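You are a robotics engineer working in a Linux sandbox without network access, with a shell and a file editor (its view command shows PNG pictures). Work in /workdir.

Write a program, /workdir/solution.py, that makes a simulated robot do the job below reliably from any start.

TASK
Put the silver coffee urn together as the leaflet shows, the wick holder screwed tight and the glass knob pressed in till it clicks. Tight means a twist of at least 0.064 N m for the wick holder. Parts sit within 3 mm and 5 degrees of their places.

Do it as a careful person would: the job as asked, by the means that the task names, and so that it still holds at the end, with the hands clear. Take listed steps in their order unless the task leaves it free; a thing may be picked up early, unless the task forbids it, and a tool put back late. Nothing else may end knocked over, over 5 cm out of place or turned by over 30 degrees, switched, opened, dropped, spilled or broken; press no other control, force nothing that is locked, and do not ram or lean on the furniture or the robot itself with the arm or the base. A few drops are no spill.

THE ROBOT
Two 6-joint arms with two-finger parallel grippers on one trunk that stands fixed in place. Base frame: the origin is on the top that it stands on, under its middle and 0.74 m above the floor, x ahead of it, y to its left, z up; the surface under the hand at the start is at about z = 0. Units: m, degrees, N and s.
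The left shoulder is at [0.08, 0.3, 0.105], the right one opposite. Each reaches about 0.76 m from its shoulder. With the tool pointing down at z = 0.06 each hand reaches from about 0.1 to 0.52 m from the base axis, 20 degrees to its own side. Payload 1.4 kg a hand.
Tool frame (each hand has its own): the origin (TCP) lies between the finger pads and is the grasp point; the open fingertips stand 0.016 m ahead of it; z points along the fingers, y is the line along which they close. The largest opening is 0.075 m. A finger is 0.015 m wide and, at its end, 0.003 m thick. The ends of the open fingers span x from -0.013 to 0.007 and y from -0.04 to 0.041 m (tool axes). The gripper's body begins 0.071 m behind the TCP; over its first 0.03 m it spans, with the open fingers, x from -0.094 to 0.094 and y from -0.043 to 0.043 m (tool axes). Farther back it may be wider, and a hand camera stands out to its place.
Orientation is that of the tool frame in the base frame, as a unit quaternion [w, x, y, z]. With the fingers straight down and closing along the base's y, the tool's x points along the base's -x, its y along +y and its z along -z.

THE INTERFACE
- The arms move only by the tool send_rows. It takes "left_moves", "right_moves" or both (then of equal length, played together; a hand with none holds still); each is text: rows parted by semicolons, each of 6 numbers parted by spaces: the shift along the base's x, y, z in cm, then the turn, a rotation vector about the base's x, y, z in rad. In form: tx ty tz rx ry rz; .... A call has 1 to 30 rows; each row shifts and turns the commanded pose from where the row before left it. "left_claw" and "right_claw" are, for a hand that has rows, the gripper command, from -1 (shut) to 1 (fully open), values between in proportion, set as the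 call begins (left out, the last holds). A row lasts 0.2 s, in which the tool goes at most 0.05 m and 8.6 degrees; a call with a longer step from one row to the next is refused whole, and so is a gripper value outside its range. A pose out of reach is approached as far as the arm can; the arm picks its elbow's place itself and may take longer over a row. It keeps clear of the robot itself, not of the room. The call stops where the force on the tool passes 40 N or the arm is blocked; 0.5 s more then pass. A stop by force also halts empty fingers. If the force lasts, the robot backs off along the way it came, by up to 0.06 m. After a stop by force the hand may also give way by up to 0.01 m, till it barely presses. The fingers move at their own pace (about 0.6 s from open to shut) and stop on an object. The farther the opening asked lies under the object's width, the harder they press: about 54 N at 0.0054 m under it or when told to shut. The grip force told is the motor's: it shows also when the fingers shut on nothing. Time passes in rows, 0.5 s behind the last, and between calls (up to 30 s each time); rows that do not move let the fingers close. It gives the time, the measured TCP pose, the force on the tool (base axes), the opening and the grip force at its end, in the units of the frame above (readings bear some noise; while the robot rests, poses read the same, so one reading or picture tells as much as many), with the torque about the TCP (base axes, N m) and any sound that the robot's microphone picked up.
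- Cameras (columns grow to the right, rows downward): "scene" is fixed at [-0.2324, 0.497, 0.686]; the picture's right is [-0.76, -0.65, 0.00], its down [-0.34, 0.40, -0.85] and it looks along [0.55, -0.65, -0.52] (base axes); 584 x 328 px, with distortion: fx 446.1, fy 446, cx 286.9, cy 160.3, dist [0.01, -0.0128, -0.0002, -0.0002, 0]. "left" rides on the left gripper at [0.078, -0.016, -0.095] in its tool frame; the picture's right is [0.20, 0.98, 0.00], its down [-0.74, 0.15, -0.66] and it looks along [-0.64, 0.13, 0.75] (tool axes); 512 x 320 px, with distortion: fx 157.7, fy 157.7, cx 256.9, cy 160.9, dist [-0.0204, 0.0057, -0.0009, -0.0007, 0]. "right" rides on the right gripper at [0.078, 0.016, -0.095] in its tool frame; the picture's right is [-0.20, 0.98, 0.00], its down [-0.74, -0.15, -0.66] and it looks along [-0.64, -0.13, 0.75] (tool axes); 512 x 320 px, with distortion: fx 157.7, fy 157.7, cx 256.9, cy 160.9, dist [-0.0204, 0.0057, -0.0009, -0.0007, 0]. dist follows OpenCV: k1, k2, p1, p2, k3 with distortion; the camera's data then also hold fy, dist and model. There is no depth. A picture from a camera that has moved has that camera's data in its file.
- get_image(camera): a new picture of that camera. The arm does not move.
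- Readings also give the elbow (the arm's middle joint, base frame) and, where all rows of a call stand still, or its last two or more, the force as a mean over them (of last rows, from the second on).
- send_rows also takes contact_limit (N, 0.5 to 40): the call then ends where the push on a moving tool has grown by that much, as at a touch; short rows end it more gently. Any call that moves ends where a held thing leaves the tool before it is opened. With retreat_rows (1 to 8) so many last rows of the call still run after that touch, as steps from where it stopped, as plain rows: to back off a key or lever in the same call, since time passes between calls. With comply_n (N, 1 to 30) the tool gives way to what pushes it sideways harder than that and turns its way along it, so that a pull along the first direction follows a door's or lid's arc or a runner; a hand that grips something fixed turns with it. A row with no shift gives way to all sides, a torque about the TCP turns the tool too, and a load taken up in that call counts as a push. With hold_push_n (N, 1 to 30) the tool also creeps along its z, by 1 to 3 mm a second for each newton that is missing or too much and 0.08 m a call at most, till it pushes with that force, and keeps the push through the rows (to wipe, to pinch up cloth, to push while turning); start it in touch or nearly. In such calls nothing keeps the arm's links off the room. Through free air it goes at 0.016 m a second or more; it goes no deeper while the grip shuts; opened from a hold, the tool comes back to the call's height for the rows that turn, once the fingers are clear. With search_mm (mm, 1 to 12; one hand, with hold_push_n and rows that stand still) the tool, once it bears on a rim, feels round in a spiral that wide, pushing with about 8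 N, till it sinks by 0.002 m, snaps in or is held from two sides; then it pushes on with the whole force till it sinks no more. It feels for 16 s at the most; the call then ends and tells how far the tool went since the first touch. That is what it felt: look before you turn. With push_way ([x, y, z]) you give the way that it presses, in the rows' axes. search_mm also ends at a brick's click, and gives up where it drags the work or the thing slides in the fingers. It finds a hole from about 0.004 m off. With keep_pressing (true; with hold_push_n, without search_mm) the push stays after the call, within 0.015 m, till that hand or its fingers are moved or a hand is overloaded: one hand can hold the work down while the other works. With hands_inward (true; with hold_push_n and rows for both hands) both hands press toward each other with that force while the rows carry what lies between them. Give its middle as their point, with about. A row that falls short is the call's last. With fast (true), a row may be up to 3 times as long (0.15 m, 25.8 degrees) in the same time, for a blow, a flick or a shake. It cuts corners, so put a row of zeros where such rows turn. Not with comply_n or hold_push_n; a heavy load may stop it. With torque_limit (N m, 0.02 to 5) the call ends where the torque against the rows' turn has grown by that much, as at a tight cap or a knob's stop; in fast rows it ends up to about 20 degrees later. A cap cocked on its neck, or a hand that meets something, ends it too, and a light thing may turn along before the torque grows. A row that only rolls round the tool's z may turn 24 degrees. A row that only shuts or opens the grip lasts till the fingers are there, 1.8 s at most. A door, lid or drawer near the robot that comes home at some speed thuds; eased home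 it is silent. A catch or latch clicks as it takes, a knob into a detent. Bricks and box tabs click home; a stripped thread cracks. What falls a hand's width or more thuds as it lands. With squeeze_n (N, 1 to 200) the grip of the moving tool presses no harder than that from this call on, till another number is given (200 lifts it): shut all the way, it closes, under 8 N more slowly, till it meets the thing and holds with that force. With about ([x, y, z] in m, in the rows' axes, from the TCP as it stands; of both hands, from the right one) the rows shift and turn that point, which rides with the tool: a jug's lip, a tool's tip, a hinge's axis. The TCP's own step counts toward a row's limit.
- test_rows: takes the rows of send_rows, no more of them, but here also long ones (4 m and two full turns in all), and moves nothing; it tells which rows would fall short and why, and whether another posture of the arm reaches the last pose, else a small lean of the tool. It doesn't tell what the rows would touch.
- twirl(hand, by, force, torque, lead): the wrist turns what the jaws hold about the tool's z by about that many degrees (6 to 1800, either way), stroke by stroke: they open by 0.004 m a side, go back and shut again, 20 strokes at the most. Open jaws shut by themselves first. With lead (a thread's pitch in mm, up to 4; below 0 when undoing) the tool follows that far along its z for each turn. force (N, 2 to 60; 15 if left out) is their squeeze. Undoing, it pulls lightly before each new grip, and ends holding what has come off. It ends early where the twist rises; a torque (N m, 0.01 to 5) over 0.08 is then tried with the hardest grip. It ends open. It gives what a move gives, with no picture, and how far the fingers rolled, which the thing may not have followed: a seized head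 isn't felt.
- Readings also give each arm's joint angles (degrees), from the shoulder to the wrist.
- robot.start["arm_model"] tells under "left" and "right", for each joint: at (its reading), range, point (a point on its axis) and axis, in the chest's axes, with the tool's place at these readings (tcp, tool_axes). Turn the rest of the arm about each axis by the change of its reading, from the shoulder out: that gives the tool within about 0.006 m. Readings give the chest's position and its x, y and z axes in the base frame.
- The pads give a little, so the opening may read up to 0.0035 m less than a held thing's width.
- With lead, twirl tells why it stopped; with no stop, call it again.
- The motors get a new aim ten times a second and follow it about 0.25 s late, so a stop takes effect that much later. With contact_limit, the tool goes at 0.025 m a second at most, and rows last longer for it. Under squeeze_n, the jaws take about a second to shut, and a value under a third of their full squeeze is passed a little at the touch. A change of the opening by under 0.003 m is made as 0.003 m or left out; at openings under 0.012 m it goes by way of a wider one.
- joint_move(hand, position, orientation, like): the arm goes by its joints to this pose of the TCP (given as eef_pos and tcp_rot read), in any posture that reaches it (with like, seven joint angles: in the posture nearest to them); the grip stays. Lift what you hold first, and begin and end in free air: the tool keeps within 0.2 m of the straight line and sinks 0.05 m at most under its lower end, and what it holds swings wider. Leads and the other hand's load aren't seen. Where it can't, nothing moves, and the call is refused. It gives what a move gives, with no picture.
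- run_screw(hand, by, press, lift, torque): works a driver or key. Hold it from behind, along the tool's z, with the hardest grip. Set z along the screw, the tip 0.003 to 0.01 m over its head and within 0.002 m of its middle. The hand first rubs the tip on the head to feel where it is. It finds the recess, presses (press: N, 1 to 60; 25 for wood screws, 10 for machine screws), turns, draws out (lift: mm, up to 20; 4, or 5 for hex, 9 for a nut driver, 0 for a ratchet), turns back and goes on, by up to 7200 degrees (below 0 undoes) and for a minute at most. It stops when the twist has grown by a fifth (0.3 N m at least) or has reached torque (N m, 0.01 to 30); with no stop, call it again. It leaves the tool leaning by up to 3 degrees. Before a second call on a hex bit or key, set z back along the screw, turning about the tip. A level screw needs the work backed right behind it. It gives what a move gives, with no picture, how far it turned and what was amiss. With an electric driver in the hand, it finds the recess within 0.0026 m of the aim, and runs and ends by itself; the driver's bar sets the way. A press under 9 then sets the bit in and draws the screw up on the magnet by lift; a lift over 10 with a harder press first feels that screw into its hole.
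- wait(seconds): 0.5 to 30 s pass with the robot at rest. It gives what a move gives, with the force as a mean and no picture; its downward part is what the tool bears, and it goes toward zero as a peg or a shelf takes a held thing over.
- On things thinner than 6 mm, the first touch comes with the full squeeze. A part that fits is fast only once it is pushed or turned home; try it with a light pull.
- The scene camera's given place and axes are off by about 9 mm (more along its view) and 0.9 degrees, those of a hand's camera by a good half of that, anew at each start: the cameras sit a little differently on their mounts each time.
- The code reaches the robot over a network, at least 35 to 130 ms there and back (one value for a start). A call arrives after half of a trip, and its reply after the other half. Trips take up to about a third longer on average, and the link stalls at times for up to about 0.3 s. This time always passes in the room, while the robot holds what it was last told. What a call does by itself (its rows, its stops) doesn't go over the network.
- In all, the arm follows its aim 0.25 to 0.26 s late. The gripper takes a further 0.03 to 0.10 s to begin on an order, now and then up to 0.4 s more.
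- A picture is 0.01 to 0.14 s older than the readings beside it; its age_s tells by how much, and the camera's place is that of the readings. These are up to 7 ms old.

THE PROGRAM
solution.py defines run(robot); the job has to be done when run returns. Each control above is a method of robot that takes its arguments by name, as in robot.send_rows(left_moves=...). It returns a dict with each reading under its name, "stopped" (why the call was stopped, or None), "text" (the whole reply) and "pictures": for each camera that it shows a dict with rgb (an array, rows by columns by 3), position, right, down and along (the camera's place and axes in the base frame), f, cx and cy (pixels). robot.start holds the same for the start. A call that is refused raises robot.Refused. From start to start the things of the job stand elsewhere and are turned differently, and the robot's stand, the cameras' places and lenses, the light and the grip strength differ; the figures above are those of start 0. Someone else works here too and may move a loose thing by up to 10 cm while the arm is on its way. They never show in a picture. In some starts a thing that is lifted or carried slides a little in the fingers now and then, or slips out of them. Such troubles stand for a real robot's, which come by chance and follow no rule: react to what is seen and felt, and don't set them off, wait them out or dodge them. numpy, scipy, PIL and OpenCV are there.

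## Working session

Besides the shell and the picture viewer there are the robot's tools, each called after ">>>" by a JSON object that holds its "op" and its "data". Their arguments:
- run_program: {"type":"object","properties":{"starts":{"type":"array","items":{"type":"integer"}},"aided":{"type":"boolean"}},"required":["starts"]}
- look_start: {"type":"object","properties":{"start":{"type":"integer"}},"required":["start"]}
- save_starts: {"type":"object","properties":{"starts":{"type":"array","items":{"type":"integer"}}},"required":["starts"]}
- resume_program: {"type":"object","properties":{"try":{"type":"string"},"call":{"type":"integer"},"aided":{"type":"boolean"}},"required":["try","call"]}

Start 0 reads:
time_s: 0.0
left_eef_pos: [0.397, 0.2965, 0.1075]
left_tcp_rot: [-0.007, 0.0, 1.0, -0.003]
left_force: [0.4, 0.0, 0.2]
left_ft_torque: [-0.02, 0.02, 0.01]
left_grip_width: 0.075
left_grasp_force: 0.0
left_joint angles: [0.4, 25.2, 0.0, 77.8, 77.8, 89.6, 0.3]
left_elbow: [0.192, 0.2989, 0.3441]
right_eef_pos: [0.086, -0.6409, 0.1267]
right_tcp_rot: [-0.003, 0.002, 1.0, -0.003]
right_force: [-0.2, 0.6, -0.6]
right_ft_torque: [-0.03, 0.02, -0.01]
right_grip_width: 0.075
right_grasp_force: 0.1
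right_joint angles: [-78.2, 16.5, 0.0, 85.4, 77.8, 90.5, -77.9]
right_elbow: [0.079, -0.393, 0.3581]
chest position: [-0.0001, 0.0001, 0.1049]
chest axes: [[1.0, 0.0, 0.0], [0.0, 1.0, 0.0], [0.0, 0.0, 1.0]]
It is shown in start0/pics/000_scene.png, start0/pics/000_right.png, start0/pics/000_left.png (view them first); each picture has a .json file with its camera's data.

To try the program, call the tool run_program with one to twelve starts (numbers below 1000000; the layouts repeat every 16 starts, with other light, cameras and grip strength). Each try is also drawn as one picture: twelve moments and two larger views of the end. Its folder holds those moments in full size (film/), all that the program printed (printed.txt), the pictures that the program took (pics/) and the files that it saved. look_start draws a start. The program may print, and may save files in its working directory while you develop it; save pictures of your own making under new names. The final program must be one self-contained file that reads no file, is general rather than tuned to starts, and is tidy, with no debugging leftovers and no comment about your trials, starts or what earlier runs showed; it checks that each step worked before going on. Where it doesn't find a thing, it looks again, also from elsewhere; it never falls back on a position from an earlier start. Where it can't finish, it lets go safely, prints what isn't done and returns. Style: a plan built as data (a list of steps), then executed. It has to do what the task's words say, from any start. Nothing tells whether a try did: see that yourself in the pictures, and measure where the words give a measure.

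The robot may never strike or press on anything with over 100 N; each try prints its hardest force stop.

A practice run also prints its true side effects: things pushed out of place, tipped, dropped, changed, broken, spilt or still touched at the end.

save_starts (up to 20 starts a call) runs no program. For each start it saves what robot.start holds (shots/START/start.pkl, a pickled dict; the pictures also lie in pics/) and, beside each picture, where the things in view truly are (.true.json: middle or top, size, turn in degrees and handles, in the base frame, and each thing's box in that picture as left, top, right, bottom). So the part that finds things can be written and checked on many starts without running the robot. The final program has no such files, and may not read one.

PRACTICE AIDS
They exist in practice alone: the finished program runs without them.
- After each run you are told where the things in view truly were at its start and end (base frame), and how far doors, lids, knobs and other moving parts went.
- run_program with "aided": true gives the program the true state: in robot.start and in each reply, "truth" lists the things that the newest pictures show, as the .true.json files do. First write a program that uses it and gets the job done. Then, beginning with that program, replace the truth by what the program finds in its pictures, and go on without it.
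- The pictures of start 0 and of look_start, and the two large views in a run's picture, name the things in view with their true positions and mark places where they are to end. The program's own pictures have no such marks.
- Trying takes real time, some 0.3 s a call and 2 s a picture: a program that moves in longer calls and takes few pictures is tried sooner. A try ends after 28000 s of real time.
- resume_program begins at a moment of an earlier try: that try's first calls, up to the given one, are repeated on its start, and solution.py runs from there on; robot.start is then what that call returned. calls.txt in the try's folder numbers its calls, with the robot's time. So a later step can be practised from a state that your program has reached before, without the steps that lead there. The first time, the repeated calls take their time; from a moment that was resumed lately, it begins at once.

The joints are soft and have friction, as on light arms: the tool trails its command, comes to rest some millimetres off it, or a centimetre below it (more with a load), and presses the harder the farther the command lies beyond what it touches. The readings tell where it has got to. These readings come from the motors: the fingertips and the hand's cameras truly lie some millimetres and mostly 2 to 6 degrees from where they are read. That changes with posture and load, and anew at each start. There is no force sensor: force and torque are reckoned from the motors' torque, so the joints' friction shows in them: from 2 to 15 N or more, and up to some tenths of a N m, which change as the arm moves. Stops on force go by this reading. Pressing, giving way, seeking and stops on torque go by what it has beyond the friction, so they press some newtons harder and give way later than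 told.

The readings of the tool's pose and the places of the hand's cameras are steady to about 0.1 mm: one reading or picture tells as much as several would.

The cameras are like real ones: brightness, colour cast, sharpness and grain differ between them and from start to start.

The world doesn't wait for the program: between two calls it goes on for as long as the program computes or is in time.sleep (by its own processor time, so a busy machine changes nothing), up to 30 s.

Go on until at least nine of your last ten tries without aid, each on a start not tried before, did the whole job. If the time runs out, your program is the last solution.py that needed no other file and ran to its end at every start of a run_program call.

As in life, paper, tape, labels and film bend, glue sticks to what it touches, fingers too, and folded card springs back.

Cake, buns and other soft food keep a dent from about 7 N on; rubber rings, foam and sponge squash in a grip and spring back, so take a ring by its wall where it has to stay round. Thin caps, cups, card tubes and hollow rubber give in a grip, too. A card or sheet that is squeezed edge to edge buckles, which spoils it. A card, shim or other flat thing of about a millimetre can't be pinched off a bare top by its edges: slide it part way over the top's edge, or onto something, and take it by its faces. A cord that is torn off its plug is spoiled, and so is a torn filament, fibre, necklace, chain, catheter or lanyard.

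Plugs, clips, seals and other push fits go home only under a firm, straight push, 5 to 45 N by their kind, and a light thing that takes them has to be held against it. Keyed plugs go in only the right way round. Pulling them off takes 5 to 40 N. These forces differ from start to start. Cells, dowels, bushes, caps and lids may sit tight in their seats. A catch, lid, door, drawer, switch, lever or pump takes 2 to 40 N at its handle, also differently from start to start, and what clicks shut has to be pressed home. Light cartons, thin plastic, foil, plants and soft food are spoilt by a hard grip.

```bash
cd /workdir; ls -laR . | head -50; cat start0/pics/*.json
```

```text
.:
total 16
drwxr-xr-x  4 agent agent 4096 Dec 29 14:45 .
drwxr-xr-x 22 root  root  4096 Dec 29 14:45 ..
drwxr-xr-x  2 agent agent 4096 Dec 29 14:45 pics
drwxr-xr-x  3 agent agent 4096 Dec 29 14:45 start0

./pics:
total 8
drwxr-xr-x 2 agent agent 4096 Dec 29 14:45 .
drwxr-xr-x 4 agent agent 4096 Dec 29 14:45 ..

./start0:
total 12
drwxr-xr-x 3 agent agent 4096 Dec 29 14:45 .
drwxr-xr-x 4 agent agent 4096 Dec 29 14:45 ..
drwxr-xr-x 2 agent agent 4096 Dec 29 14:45 pics

./start0/pics:
total 756
drwxr-xr-x 2 agent agent   4096 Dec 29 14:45 .
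drwxr-xr-x 3 agent agent   4096 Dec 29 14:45 ..
-rw-r--r-- 1 agent agent    279 Jan  1  1970 000_left.json
-rw-r--r-- 1 agent agent 207966 Jan  1  1970 000_left.png
-rw-r--r-- 1 agent agent    281 Jan  1  1970 000_right.json
-rw-r--r-- 1 agent agent 204798 Jan  1  1970 000_right.png
-rw-r--r-- 1 agent agent    276 Jan  1  1970 000_scene.json
-rw-r--r-- 1 agent agent 339915 Jan  1  1970 000_scene.png
{"position": [0.3207, 0.2805, 0.2037], "right": [-0.2012, 0.9795, -0.0021], "down": [0.7486, 0.1551, 0.6447], "along": [0.6318, 0.1281, -0.7645], "f": 157.7, "cx": 256.9, "cy": 160.9, "fy": 157.7, "dist": [-0.0204, 0.0057, -0.0009, -0.0007, 0], "model": "radial", "age_s": 0.035}{"position": [0.0084, -0.6238, 0.2224], "right": [0.2078, 0.9781, -0.0079], "down": [0.7431, -0.1527, 0.6515], "along": [0.6361, -0.1413, -0.7586], "f": 157.7, "cx": 256.9, "cy": 160.9, "fy": 157.7, "dist": [-0.0204, 0.0057, -0.0009, -0.0007, 0], "model": "radial", "age_s": 0.027}{"position": [-0.2324, 0.497, 0.686], "right": [-0.7635, -0.6458, 0.0], "down": [-0.3379, 0.3994, -0.8522], "along": [0.5504, -0.6506, -0.5232], "f": 446.1, "cx": 286.9, "cy": 160.3, "fy": 446.0, "dist": [0.01, -0.0128, -0.0002, -0.0002, 0], "model": "radial", "age_s": 0.054}
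```

View /workdir/start0/pics/000_scene.png

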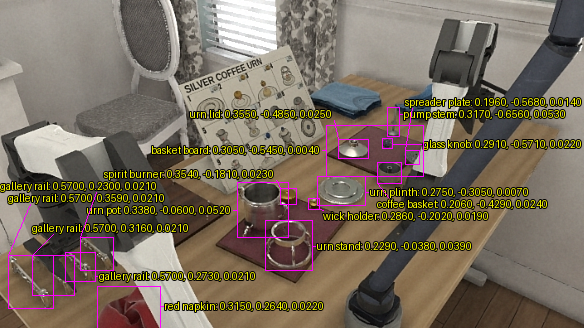

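View /workdir/start0/pics/000_right.png

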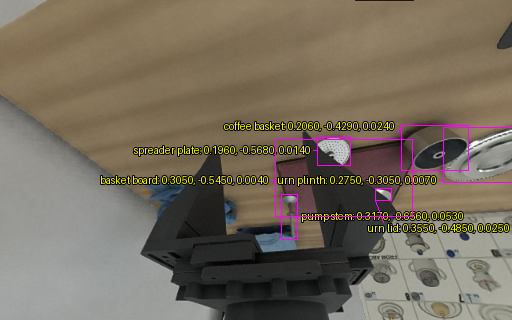

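View /workdir/start0/pics/000_left.png

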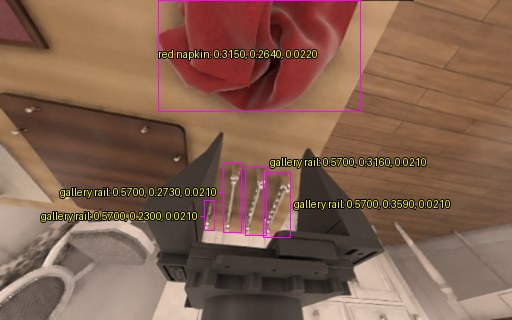

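>>> {"op": "save_starts", "data": {"starts": [0,1,2,3,4,5,6,7,8,9,10,11,12,13,14,15]}}

```text
shots/0: start.pkl, pics/000_scene.true.json, pics/000_right.true.json, pics/000_left.true.json
shots/1: start.pkl, pics/000_scene.true.json, pics/000_right.true.json, pics/000_left.true.json
shots/2: start.pkl, pics/000_scene.true.json, pics/000_right.true.json, pics/000_left.true.json
shots/3: start.pkl, pics/000_scene.true.json, pics/000_right.true.json, pics/000_left.true.json
shots/4: start.pkl, pics/000_scene.true.json, pics/000_right.true.json, pics/000_left.true.json
shots/5: start.pkl, pics/000_scene.true.json, pics/000_right.true.json, pics/000_left.true.json
shots/6: start.pkl, pics/000_scene.true.json, pics/000_right.true.json, pics/000_left.true.json
shots/7: start.pkl, pics/000_scene.true.json, pics/000_right.true.json, pics/000_left.true.json
shots/8: start.pkl, pics/000_scene.true.json, pics/000_right.true.json, pics/000_left.true.json
shots/9: start.pkl, pics/000_scene.true.json, pics/000_right.true.json, pics/000_left.true.json
shots/10: start.pkl, pics/000_scene.true.json, pics/000_right.true.json, pics/000_left.true.json
shots/11: start.pkl, pics/000_scene.true.json, pics/000_right.true.json, pics/000_left.true.json
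shots/12: start.pkl, pics/000_scene.true.json, pics/000_right.true.json, pics/000_left.true.json
shots/13: start.pkl, pics/000_scene.true.json, pics/000_right.true.json, pics/000_left.true.json
shots/14: start.pkl, pics/000_scene.true.json, pics/000_right.true.json, pics/000_left.true.json
shots/15: start.pkl, pics/000_scene.true.json, pics/000_right.true.json, pics/000_left.true.json
```

```bash
cd /workdir; ls -R shots | head -40; ls pics | head; nproc; free -g; python3 -c "import cv2, scipy, numpy, sys; print(cv2.__version__, scipy.__version__, numpy.__version__, sys.version)"; pip list 2>/dev/null
```

```text
shots:
0
1
10
11
12
13
14
15
2
3
4
5
6
7
8
9

shots/0:
pics
start.pkl

shots/0/pics:
000_left.json
000_left.png
000_left.true.json
000_right.json
000_right.png
000_right.true.json
000_scene.json
000_scene.png
000_scene.true.json

shots/1:
pics
start.pkl

shots/1/pics:
000_left.json
000_left.png
2
               total        used        free      shared  buff/cache   available
Mem:               3           0           3           0           0           3
Swap:              0           0           0
4.12.0 1.16.1 2.3.5 3.13.15 (main, Aug  5 2026, 12:25:43) [GCC 15.3.0]
```

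```bash
cd /workdir; cat shots/0/pics/000_scene.true.json; echo; cat shots/0/pics/000_left.true.json; echo;  cat shots/0/pics/000_right.true.json; python3 -c "
import pickle
d=pickle.load(open('shots/0/start.pkl','rb'))
for k,v in d.items():
    if k!='pictures': print(k, v)
for k,v in d['pictures'].items(): print(k, {a:(b if a!='rgb' else b.shape) for a,b in v.items()})
"; which gcc g++ cc; python3 -c "help('modules')" 2>/dev/null | head -100
```

```text
{"time_s": 0.0, "things": [{"name": "urn plinth", "centre": [0.275, -0.305, 0.007], "size": [0.124, 0.124, 0.014], "yaw": -84.0, "tilt": 0, "foot_top_z": [0.0, 0.014], "box": [317, 176, 365, 205]}, {"name": "spirit burner", "centre": [0.354, -0.181, 0.023], "size": [0.045, 0.045, 0.03], "yaw": 178.0, "tilt": 0, "foot_top_z": [0.008, 0.038], "box": [280, 188, 296, 204]}, {"name": "urn stand", "centre": [0.229, -0.038, 0.039], "size": [0.1, 0.1, 0.062], "yaw": -82.0, "tilt": 0, "foot_top_z": [0.008, 0.07], "box": [265, 220, 312, 270]}, {"name": "urn pot", "centre": [0.338, -0.06, 0.052], "size": [0.142, 0.119, 0.088], "yaw": -172.0, "tilt": 0, "foot_top_z": [0.008, 0.096], "box": [237, 182, 288, 237]}, {"name": "pump stem", "centre": [0.317, -0.656, 0.053], "size": [0.036, 0.036, 0.09], "yaw": 57.0, "tilt": 0, "foot_top_z": [0.008, 0.098], "box": [387, 107, 399, 136]}, {"name": "coffee basket", "centre": [0.206, -0.429, 0.024], "size": [0.06, 0.06, 0.032], "yaw": -108.0, "tilt": 0, "foot_top_z": [0.008, 0.04], "box": [377, 162, 401, 183]}, {"name": "spreader plate", "centre": [0.196, -0.568, 0.014], "size": [0.062, 0.062, 0.013], "yaw": -47.0, "tilt": 14, "foot_top_z": [-0.003, 0.031], "box": [405, 150, 419, 164]}, {"name": "urn lid", "centre": [0.355, -0.485, 0.025], "size": [0.087, 0.087, 0.034], "yaw": -90.0, "tilt":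 0, "foot_top_z": [0.008, 0.042], "box": [338, 139, 368, 158]}, {"name": "wick holder", "centre": [0.286, -0.202, 0.019], "size": [0.026, 0.026, 0.022], "yaw": -72.0, "tilt": 0, "foot_top_z": [0.008, 0.03], "box": [308, 198, 319, 209]}, {"name": "glass knob", "centre": [0.291, -0.571, 0.022], "size": [0.027, 0.027, 0.027], "yaw": 28.0, "tilt": 0, "foot_top_z": [0.008, 0.035], "box": [382, 138, 392, 148]}, {"name": "red napkin", "centre": [0.315, 0.264, 0.022], "corners": [[0.382, 0.198, 0.009], [0.379, 0.315, 0.022], [0.213, 0.362, 0.001], [0.219, 0.253, 0.001]], "top_z": 0.066, "own_corners": [[0.302, 0.245, 0.001], [0.382, 0.198, 0.009], [0.361, 0.274, 0.041], [0.213, 0.362, 0.001]], "lies_open": 0.22, "box": [97, 286, 160, 329]}, {"name": "gallery rail", "centre": [0.57, 0.316, 0.021], "size": [0.156, 0.016, 0.042], "yaw": 0.0, "tilt": 0, "foot_top_z": [0.0, 0.042], "box": [32, 255, 74, 295]}, {"name": "gallery rail", "centre": [0.57, 0.273, 0.021], "size": [0.156, 0.016, 0.042], "yaw": 0.0, "tilt": 0, "foot_top_z": [0.0, 0.042], "box": [65, 252, 95, 281]}, {"name": "gallery rail", "centre": [0.57, 0.359, 0.021], "size": [0.156, 0.016, 0.042], "yaw": 0.0, "tilt": 0, "foot_top_z": [0.0, 0.042], "box": [8, 255, 53, 308]}, {"name": "gallery rail", "centre": [0.57, 0.23, 0.021], "size": [0.156, 0.016, 0.042], "yaw": 0.0, "tilt": 0, "foot_top_z": [0.0, 0.042], "box": [80, 237, 113, 270]}, {"name": "basket board", "centre": [0.305, -0.545, 0.004], "size": [0.24, 0.21, 0.008], "yaw": -90.0, "tilt": 0, "foot_top_z": [0.0, 0.008], "box": [326, 125, 423, 176]}]}
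{"time_s": 0.0, "things": [{"name": "urn plinth", "centre": [0.275, -0.305, 0.007], "size": [0.124, 0.124, 0.014], "yaw": -84.0, "tilt": 0, "foot_top_z": [0.0, 0.014]}, {"name": "spirit burner", "centre": [0.354, -0.181, 0.023], "size": [0.045, 0.045, 0.03], "yaw": 178.0, "tilt": 0, "foot_top_z": [0.008, 0.038]}, {"name": "urn stand", "centre": [0.229, -0.038, 0.039], "size": [0.1, 0.1, 0.062], "yaw": -82.0, "tilt": 0, "foot_top_z": [0.008, 0.07]}, {"name": "urn pot", "centre": [0.338, -0.06, 0.052], "size": [0.142, 0.119, 0.088], "yaw": -172.0, "tilt": 0, "foot_top_z": [0.008, 0.096]}, {"name": "pump stem", "centre": [0.317, -0.656, 0.053], "size": [0.036, 0.036, 0.09], "yaw": 57.0, "tilt": 0, "foot_top_z": [0.008, 0.098]}, {"name": "coffee basket", "centre": [0.206, -0.429, 0.024], "size": [0.06, 0.06, 0.032], "yaw": -108.0, "tilt": 0, "foot_top_z": [0.008, 0.04]}, {"name": "spreader plate", "centre": [0.196, -0.568, 0.014], "size": [0.062, 0.062, 0.013], "yaw": -47.0, "tilt": 14, "foot_top_z": [-0.003, 0.031]}, {"name": "urn lid", "centre": [0.355, -0.485, 0.025], "size": [0.087, 0.087, 0.034], "yaw": -90.0, "tilt": 0, "foot_top_z": [0.008, 0.042]}, {"name": "wick holder", "centre": [0.286, -0.202, 0.019], "size": [0.026, 0.026, 0.022], "yaw": -72.0, "tilt": 0, "foot_top_z": [0.008, 0.03]}, {"name": "glass knob", "centre": [0.291, -0.571, 0.022], "size": [0.027, 0.027, 0.027], "yaw": 28.0, "tilt": 0, "foot_top_z": [0.008, 0.035]}, {"name": "red napkin", "centre": [0.315, 0.264, 0.022], "corners": [[0.382, 0.198, 0.009], [0.379, 0.315, 0.022], [0.213, 0.362, 0.001], [0.219, 0.253, 0.001]], "top_z": 0.066, "own_corners": [[0.302, 0.245, 0.001], [0.382, 0.198, 0.009], [0.361, 0.274, 0.041], [0.213, 0.362, 0.001]], "lies_open": 0.22, "box": [158, 0, 360, 111]}, {"name": "gallery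 rail", "centre": [0.57, 0.316, 0.021], "size": [0.156, 0.016, 0.042], "yaw": 0.0, "tilt": 0, "foot_top_z": [0.0, 0.042], "box": [245, 167, 266, 235]}, {"name": "gallery rail", "centre": [0.57, 0.273, 0.021], "size": [0.156, 0.016, 0.042], "yaw": 0.0, "tilt": 0, "foot_top_z": [0.0, 0.042], "box": [223, 163, 241, 232]}, {"name": "gallery rail", "centre": [0.57, 0.359, 0.021], "size": [0.156, 0.016, 0.042], "yaw": 0.0, "tilt": 0, "foot_top_z": [0.0, 0.042], "box": [263, 172, 290, 237]}, {"name": "gallery rail", "centre": [0.57, 0.23, 0.021], "size": [0.156, 0.016, 0.042], "yaw": 0.0, "tilt": 0, "foot_top_z": [0.0, 0.042], "box": [204, 200, 214, 230]}, {"name": "basket board", "centre": [0.305, -0.545, 0.004], "size": [0.24, 0.21, 0.008], "yaw": -90.0, "tilt": 0, "foot_top_z": [0.0, 0.008]}]}
{"time_s": 0.0, "things": [{"name": "urn plinth", "centre": [0.275, -0.305, 0.007], "size": [0.124, 0.124, 0.014], "yaw": -84.0, "tilt": 0, "foot_top_z": [0.0, 0.014], "box": [443, 127, 514, 182]}, {"name": "spirit burner", "centre": [0.354, -0.181, 0.023], "size": [0.045, 0.045, 0.03], "yaw": 178.0, "tilt": 0, "foot_top_z": [0.008, 0.038]}, {"name": "urn stand", "centre": [0.229, -0.038, 0.039], "size": [0.1, 0.1, 0.062], "yaw": -82.0, "tilt": 0, "foot_top_z": [0.008, 0.07]}, {"name": "urn pot", "centre": [0.338, -0.06, 0.052], "size": [0.142, 0.119, 0.088], "yaw": -172.0, "tilt": 0, "foot_top_z": [0.008, 0.096]}, {"name": "pump stem", "centre": [0.317, -0.656, 0.053], "size": [0.036, 0.036, 0.09], "yaw": 57.0, "tilt": 0, "foot_top_z": [0.008, 0.098], "box": [281, 194, 297, 239]}, {"name": "coffee basket", "centre": [0.206, -0.429, 0.024], "size": [0.06, 0.06, 0.032], "yaw": -108.0, "tilt": 0, "foot_top_z": [0.008, 0.04], "box": [401, 125, 468, 170]}, {"name": "spreader plate", "centre":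 [0.196, -0.568, 0.014], "size": [0.062, 0.062, 0.013], "yaw": -47.0, "tilt": 14, "foot_top_z": [-0.003, 0.031], "box": [317, 137, 350, 165]}, {"name": "urn lid", "centre": [0.355, -0.485, 0.025], "size": [0.087, 0.087, 0.034], "yaw": -90.0, "tilt": 0, "foot_top_z": [0.008, 0.042], "box": [375, 188, 391, 200]}, {"name": "wick holder", "centre": [0.286, -0.202, 0.019], "size": [0.026, 0.026, 0.022], "yaw": -72.0, "tilt": 0, "foot_top_z": [0.008, 0.03]}, {"name": "glass knob", "centre": [0.291, -0.571, 0.022], "size": [0.027, 0.027, 0.027], "yaw": 28.0, "tilt": 0, "foot_top_z": [0.008, 0.035]}, {"name": "red napkin", "centre": [0.315, 0.264, 0.022], "corners": [[0.382, 0.198, 0.009], [0.379, 0.315, 0.022], [0.213, 0.362, 0.001], [0.219, 0.253, 0.001]], "top_z": 0.066, "own_corners": [[0.302, 0.245, 0.001], [0.382, 0.198, 0.009], [0.361, 0.274, 0.041], [0.213, 0.362, 0.001]], "lies_open": 0.22}, {"name": "gallery rail", "centre": [0.57, 0.316, 0.021], "size": [0.156, 0.016, 0.042], "yaw": 0.0, "tilt": 0, "foot_top_z": [0.0, 0.042]}, {"name": "gallery rail", "centre": [0.57, 0.273, 0.021], "size": [0.156, 0.016, 0.042], "yaw": 0.0, "tilt": 0, "foot_top_z": [0.0, 0.042]}, {"name": "gallery rail", "centre": [0.57, 0.359, 0.021], "size": [0.156, 0.016, 0.042], "yaw": 0.0, "tilt": 0, "foot_top_z": [0.0, 0.042]}, {"name": "gallery rail", "centre": [0.57, 0.23, 0.021], "size": [0.156, 0.016, 0.042], "yaw": 0.0, "tilt": 0, "foot_top_z": [0.0, 0.042]}, {"name": "basket board", "centre": [0.305, -0.545, 0.004], "size": [0.24, 0.21, 0.008], "yaw": -90.0, "tilt": 0, "foot_top_z": [0.0, 0.008], "box": [275, 139, 412, 216]}]}stopped None
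text time_s: 0.0
left_eef_pos: [0.397, 0.2965, 0.1075]
left_tcp_rot: [-0.007, 0.0, 1.0, -0.003]
left_force: [0.4, 0.0, 0.2]
left_ft_torque: [-0.02, 0.02, 0.01]
left_grip_width: 0.075
left_grasp_force: 0.0
left_joint angles: [0.4, 25.2, 0.0, 77.8, 77.8, 89.6, 0.3]
left_elbow: [0.192, 0.2989, 0.3441]
right_eef_pos: [0.086, -0.6409, 0.1267]
right_tcp_rot: [-0.003, 0.002, 1.0, -0.003]
right_force: [-0.2, 0.6, -0.6]
right_ft_torque: [-0.03, 0.02, -0.01]
right_grip_width: 0.075
right_grasp_force: 0.1
right_joint angles: [-78.2, 16.5, 0.0, 85.4, 77.8, 90.5, -77.9]
right_elbow: [0.079, -0.393, 0.3581]
chest position: [-0.0001, 0.0001, 0.1049]
chest axes: [[1.0, 0.0, 0.0], [0.0, 1.0, 0.0], [0.0, 0.0, 1.0]]
time_s 0.0
left_eef_pos [0.397, 0.2965, 0.1075]
left_tcp_rot [-0.007, 0.0, 1.0, -0.003]
left_force [0.4, 0.0, 0.2]
left_ft_torque [-0.02, 0.02, 0.01]
left_grip_width 0.075
left_grasp_force 0.0
left_joint angles [0.4, 25.2, 0.0, 77.8, 77.8, 89.6, 0.3]
left_elbow [0.192, 0.2989, 0.3441]
right_eef_pos [0.086, -0.6409, 0.1267]
right_tcp_rot [-0.003, 0.002, 1.0, -0.003]
right_force [-0.2, 0.6, -0.6]
right_ft_torque [-0.03, 0.02, -0.01]
right_grip_width 0.075
right_grasp_force 0.1
right_joint angles [-78.2, 16.5, 0.0, 85.4, 77.8, 90.5, -77.9]
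right_elbow [0.079, -0.393, 0.3581]
chest position [-0.0001, 0.0001, 0.1049]
chest axes [[1.0, 0.0, 0.0], [0.0, 1.0, 0.0], [0.0, 0.0, 1.0]]
arm_model {'left': {'at': [0.38, 25.19, 0.0, 77.82, 77.82, 89.64, 0.35], 'range': [[-148.0, 173.0], [-88.0, 118.0], [0.0, 0.0], [2.0, 175.0], [-88.0, 88.0], [2.0, 178.0], [-118.0, 118.0]], 'point': [[0.06, 0.3, -0.0409], [0.08, 0.2998, 0.0], [0.08, 0.2998, 0.0], [0.1924, 0.2991, 0.2389], [0.4446, 0.2974, 0.2422], [0.483, 0.2972, 0.1677], [0.443, 0.2972, 0.1329]], 'axis': [[0.0, 0.0, -1.0], [0.0067, 1.0, 0.0], [0.0, 0.0, 0.0], [0.0067, 1.0, 0.0], [0.0067, 1.0, 0.0], [0.9999, -0.0067, -0.0145], [0.0145, 0.0062, 0.9999]], 'slides': [False, False, False, False, False, False, False], 'tcp': [0.3971, 0.2964, 0.0026], 'tool_axes': [[-0.9999, 0.0007, 0.0145], [0.0006, 1.0, -0.0062], [-0.0145, -0.0062, -0.9999]]}, 'right': {'at': [-78.17, 16.45, 0.0, 85.4, 77.84, 90.51, -77.94], 'range': [[-148.0, 173.0], [-88.0, 118.0], [0.0, 0.0], [2.0, 175.0], [-88.0, 88.0], [2.0, 178.0], [-118.0, 118.0]], 'point': [[0.06, -0.3, -0.0409], [0.0641, -0.3196, 0.0], [0.0641, -0.3196, 0.0], [0.0795, -0.3928, 0.2532], [0.1312, -0.6395, 0.2616], [0.1393, -0.6785, 0.1878], [0.1309, -0.6401, 0.1523]], 'axis': [[0.0, 0.0, 1.0], [0.9787, 0.2051, 0.0], [0.0, 0.0, 0.0], [0.9787, 0.2051, 0.0], [0.9787, 0.2051, 0.0], [-0.2051, 0.9787, -0.0054], [-0.0076, -0.0071, -0.9999]], 'slides': [False, False, False, False, False, False, False], 'tcp': [0.086, -0.6409, 0.0217], 'tool_axes': [[-1.0, 0.0041, 0.0076], [0.004, 1.0, -0.0071], [-0.0076, -0.0071, -0.9999]]}}
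scene {'position': array([-0.2324,  0.497 ,  0.686 ]), 'right': array([-0.7635, -0.6458,  0.    ]), 'down': array([-0.3379,  0.3994, -0.8522]), 'along': array([ 0.5504, -0.6506, -0.5232]), 'f': 446.1, 'cx': 286.9, 'cy': 160.3, 'fy': 446.0, 'dist': array([ 0.01  , -0.0128, -0.0002, -0.0002,  0.    ]), 'model': 'radial', 'age_s': 0.054, 'rgb': (328, 584, 3)}
right {'position': array([ 0.0084, -0.6238,  0.2224]), 'right': array([ 0.2078,  0.9781, -0.0079]), 'down': array([ 0.7431, -0.1527,  0.6515]), 'along': array([ 0.6361, -0.1413, -0.7586]), 'f': 157.7, 'cx': 256.9, 'cy': 160.9, 'fy': 157.7, 'dist': array([-0.0204,  0.0057, -0.0009, -0.0007,  0.    ]), 'model': 'radial', 'age_s': 0.027, 'rgb': (320, 512, 3)}
left {'position': array([0.3207, 0.2805, 0.2037]), 'right': array([-0.2012,  0.9795, -0.0021]), 'down': array([0.7486, 0.1551, 0.6447]), 'along': array([ 0.6318,  0.1281, -0.7645]), 'f': 157.7, 'cx': 256.9, 'cy': 160.9, 'fy': 157.7, 'dist': array([-0.0204,  0.0057, -0.0009, -0.0007,  0.    ]), 'model': 'radial', 'age_s': 0.035, 'rgb': (320, 512, 3)}

Please wait a moment while I gather a list of all available modules...

OpenGL              _stat               fcntl               readline
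PIL                 _statistics         filecmp             reprlib
__future__          _string             fileinput           resource
__hello__           _strptime           fnmatch             rlcompleter
__phello__          _struct             fractions           robot_link
_abc                _suggestions        fsspec              runpy
_aix_support        _symtable           ftplib              sched
_android_support    _sysconfig          functools           scipy
_apple_support      _sysconfigdata__linux_x86_64-linux-gnu gc                  secrets
_ast                _testbuffer         genericpath         select
_asyncio            _testcapi           getopt              selectors
_bisect             _testclinic         getpass             shelve
_blake2             _testclinic_limited gettext             shlex
_bz2                _testexternalinspection glfw                shutil
_codecs             _testimportmultiple glob                signal
_codecs_cn          _testinternalcapi   graphlib            site
_codecs_hk          _testlimitedcapi    grp                 smtplib
_codecs_iso2022     _testmultiphase     gzip                socket
_codecs_jp          _testsinglephase    hashlib             socketserver
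_codecs_kr          _thread             heapq               sqlite3
_codecs_tw          _threading_local    hmac                sre_compile
_collections        _tokenize           html                sre_constants
_collections_abc    _tracemalloc        http                sre_parse
_colorize           _typing             idlelib             ssl
_compat_pickle      _uuid               imaplib             stat
_compression        _warnings           importlib           statistics
_contextvars        _weakref            importlib_resources string
_csv                _weakrefset         inspect             stringprep
_ctypes             _xxtestfuzz         io                  struct
_ctypes_test        _zoneinfo           ipaddress           subprocess
_curses             abc                 itertools           symtable
_curses_panel       absl                json                sys
_datetime           antigravity         keyword             sysconfig
_dbm                argparse            linecache           syslog
_decimal            array               locale              tabnanny
_elementtree        ast                 logging             tarfile
_functools          asyncio             lzma                tempfile
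_gdbm               atexit              mailbox             termios
_hashlib            base64              marshal             test
_heapq              bdb                 math                textwrap
_imp                binascii            mimetypes           this
_interpchannels     bisect              mmap                threading
_interpqueues       builtins            modulefinder        time
_interpreters       bz2                 mujoco              timeit
_io                 cProfile            multiprocessing     tkinter
_ios_support        calendar            netrc               token
_json               cmath               ntpath              tokenize
_locale             cmd                 nturl2path          tomllib
_lsprof             code                numbers             trace
_lzma               codecs              numpy               traceback
_markupbase         codeop              opcode              tracemalloc
_md5                collections         operator            tty
_multibytecodec     colorsys            optparse            turtle
_multiprocessing    compileall          os                  turtledemo
_opcode             concurrent          pathlib             types
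_opcode_metadata    configparser        pdb                 typing
_operator           contextlib          pickle              typing_extensions
_osx_support        contextvars         pickletools         unicodedata
_pickle             copy                pkgutil             unittest
_posixshmem         copyreg             platform            urllib
_posixsubprocess    csv                 plistlib            uuid
_py_abc             ctypes              poplib              venv
_pydatetime         curses              posix               warnings
_pydecimal          cv2                 posixpath           wave
_pyio               dataclasses         pprint              weakref
_pylong             datetime            profile             webbrowser
_pyrepl             dbm                 pstats              wsgiref
_queue              decimal             pty                 xml
_random             difflib             pwd                 xmlrpc
_sha1               dis                 py_compile          xxlimited
_sha2               doctest             pyclbr              xxlimited_35
_sha3               email               pydoc               xxsubtype
_signal             encodings           pydoc_data          zipapp
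_sitebuiltins       ensurepip           pyexpat             zipfile
_socket             enum                queue               zipimport
_sqlite3            errno               quopri              zipp
_sre                etils               random              zlib
_ssl                faulthandler        re                  zoneinfo

Enter any module name to get more help.  Or, type "modules spam" to search
for modules whose name or summary contain the string "spam".
which: no gcc in (/usr/local/sbin:/usr/local/bin:/usr/sbin:/usr/bin:/sbin:/bin)
which: no g++ in (/usr/local/sbin:/usr/local/bin:/usr/sbin:/usr/bin:/sbin:/bin)
which: no cc in (/usr/local/sbin:/usr/local/bin:/usr/sbin:/usr/bin:/sbin:/bin)
```

```bash
cd /workdir; mkdir -p v; python3 -c "
from PIL import Image
im=Image.open('shots/0/pics/000_scene.png'); im.resize((im.width*3,im.height*3),Image.LANCZOS).save('v/a.png')
"
```

```text
(no output)
```

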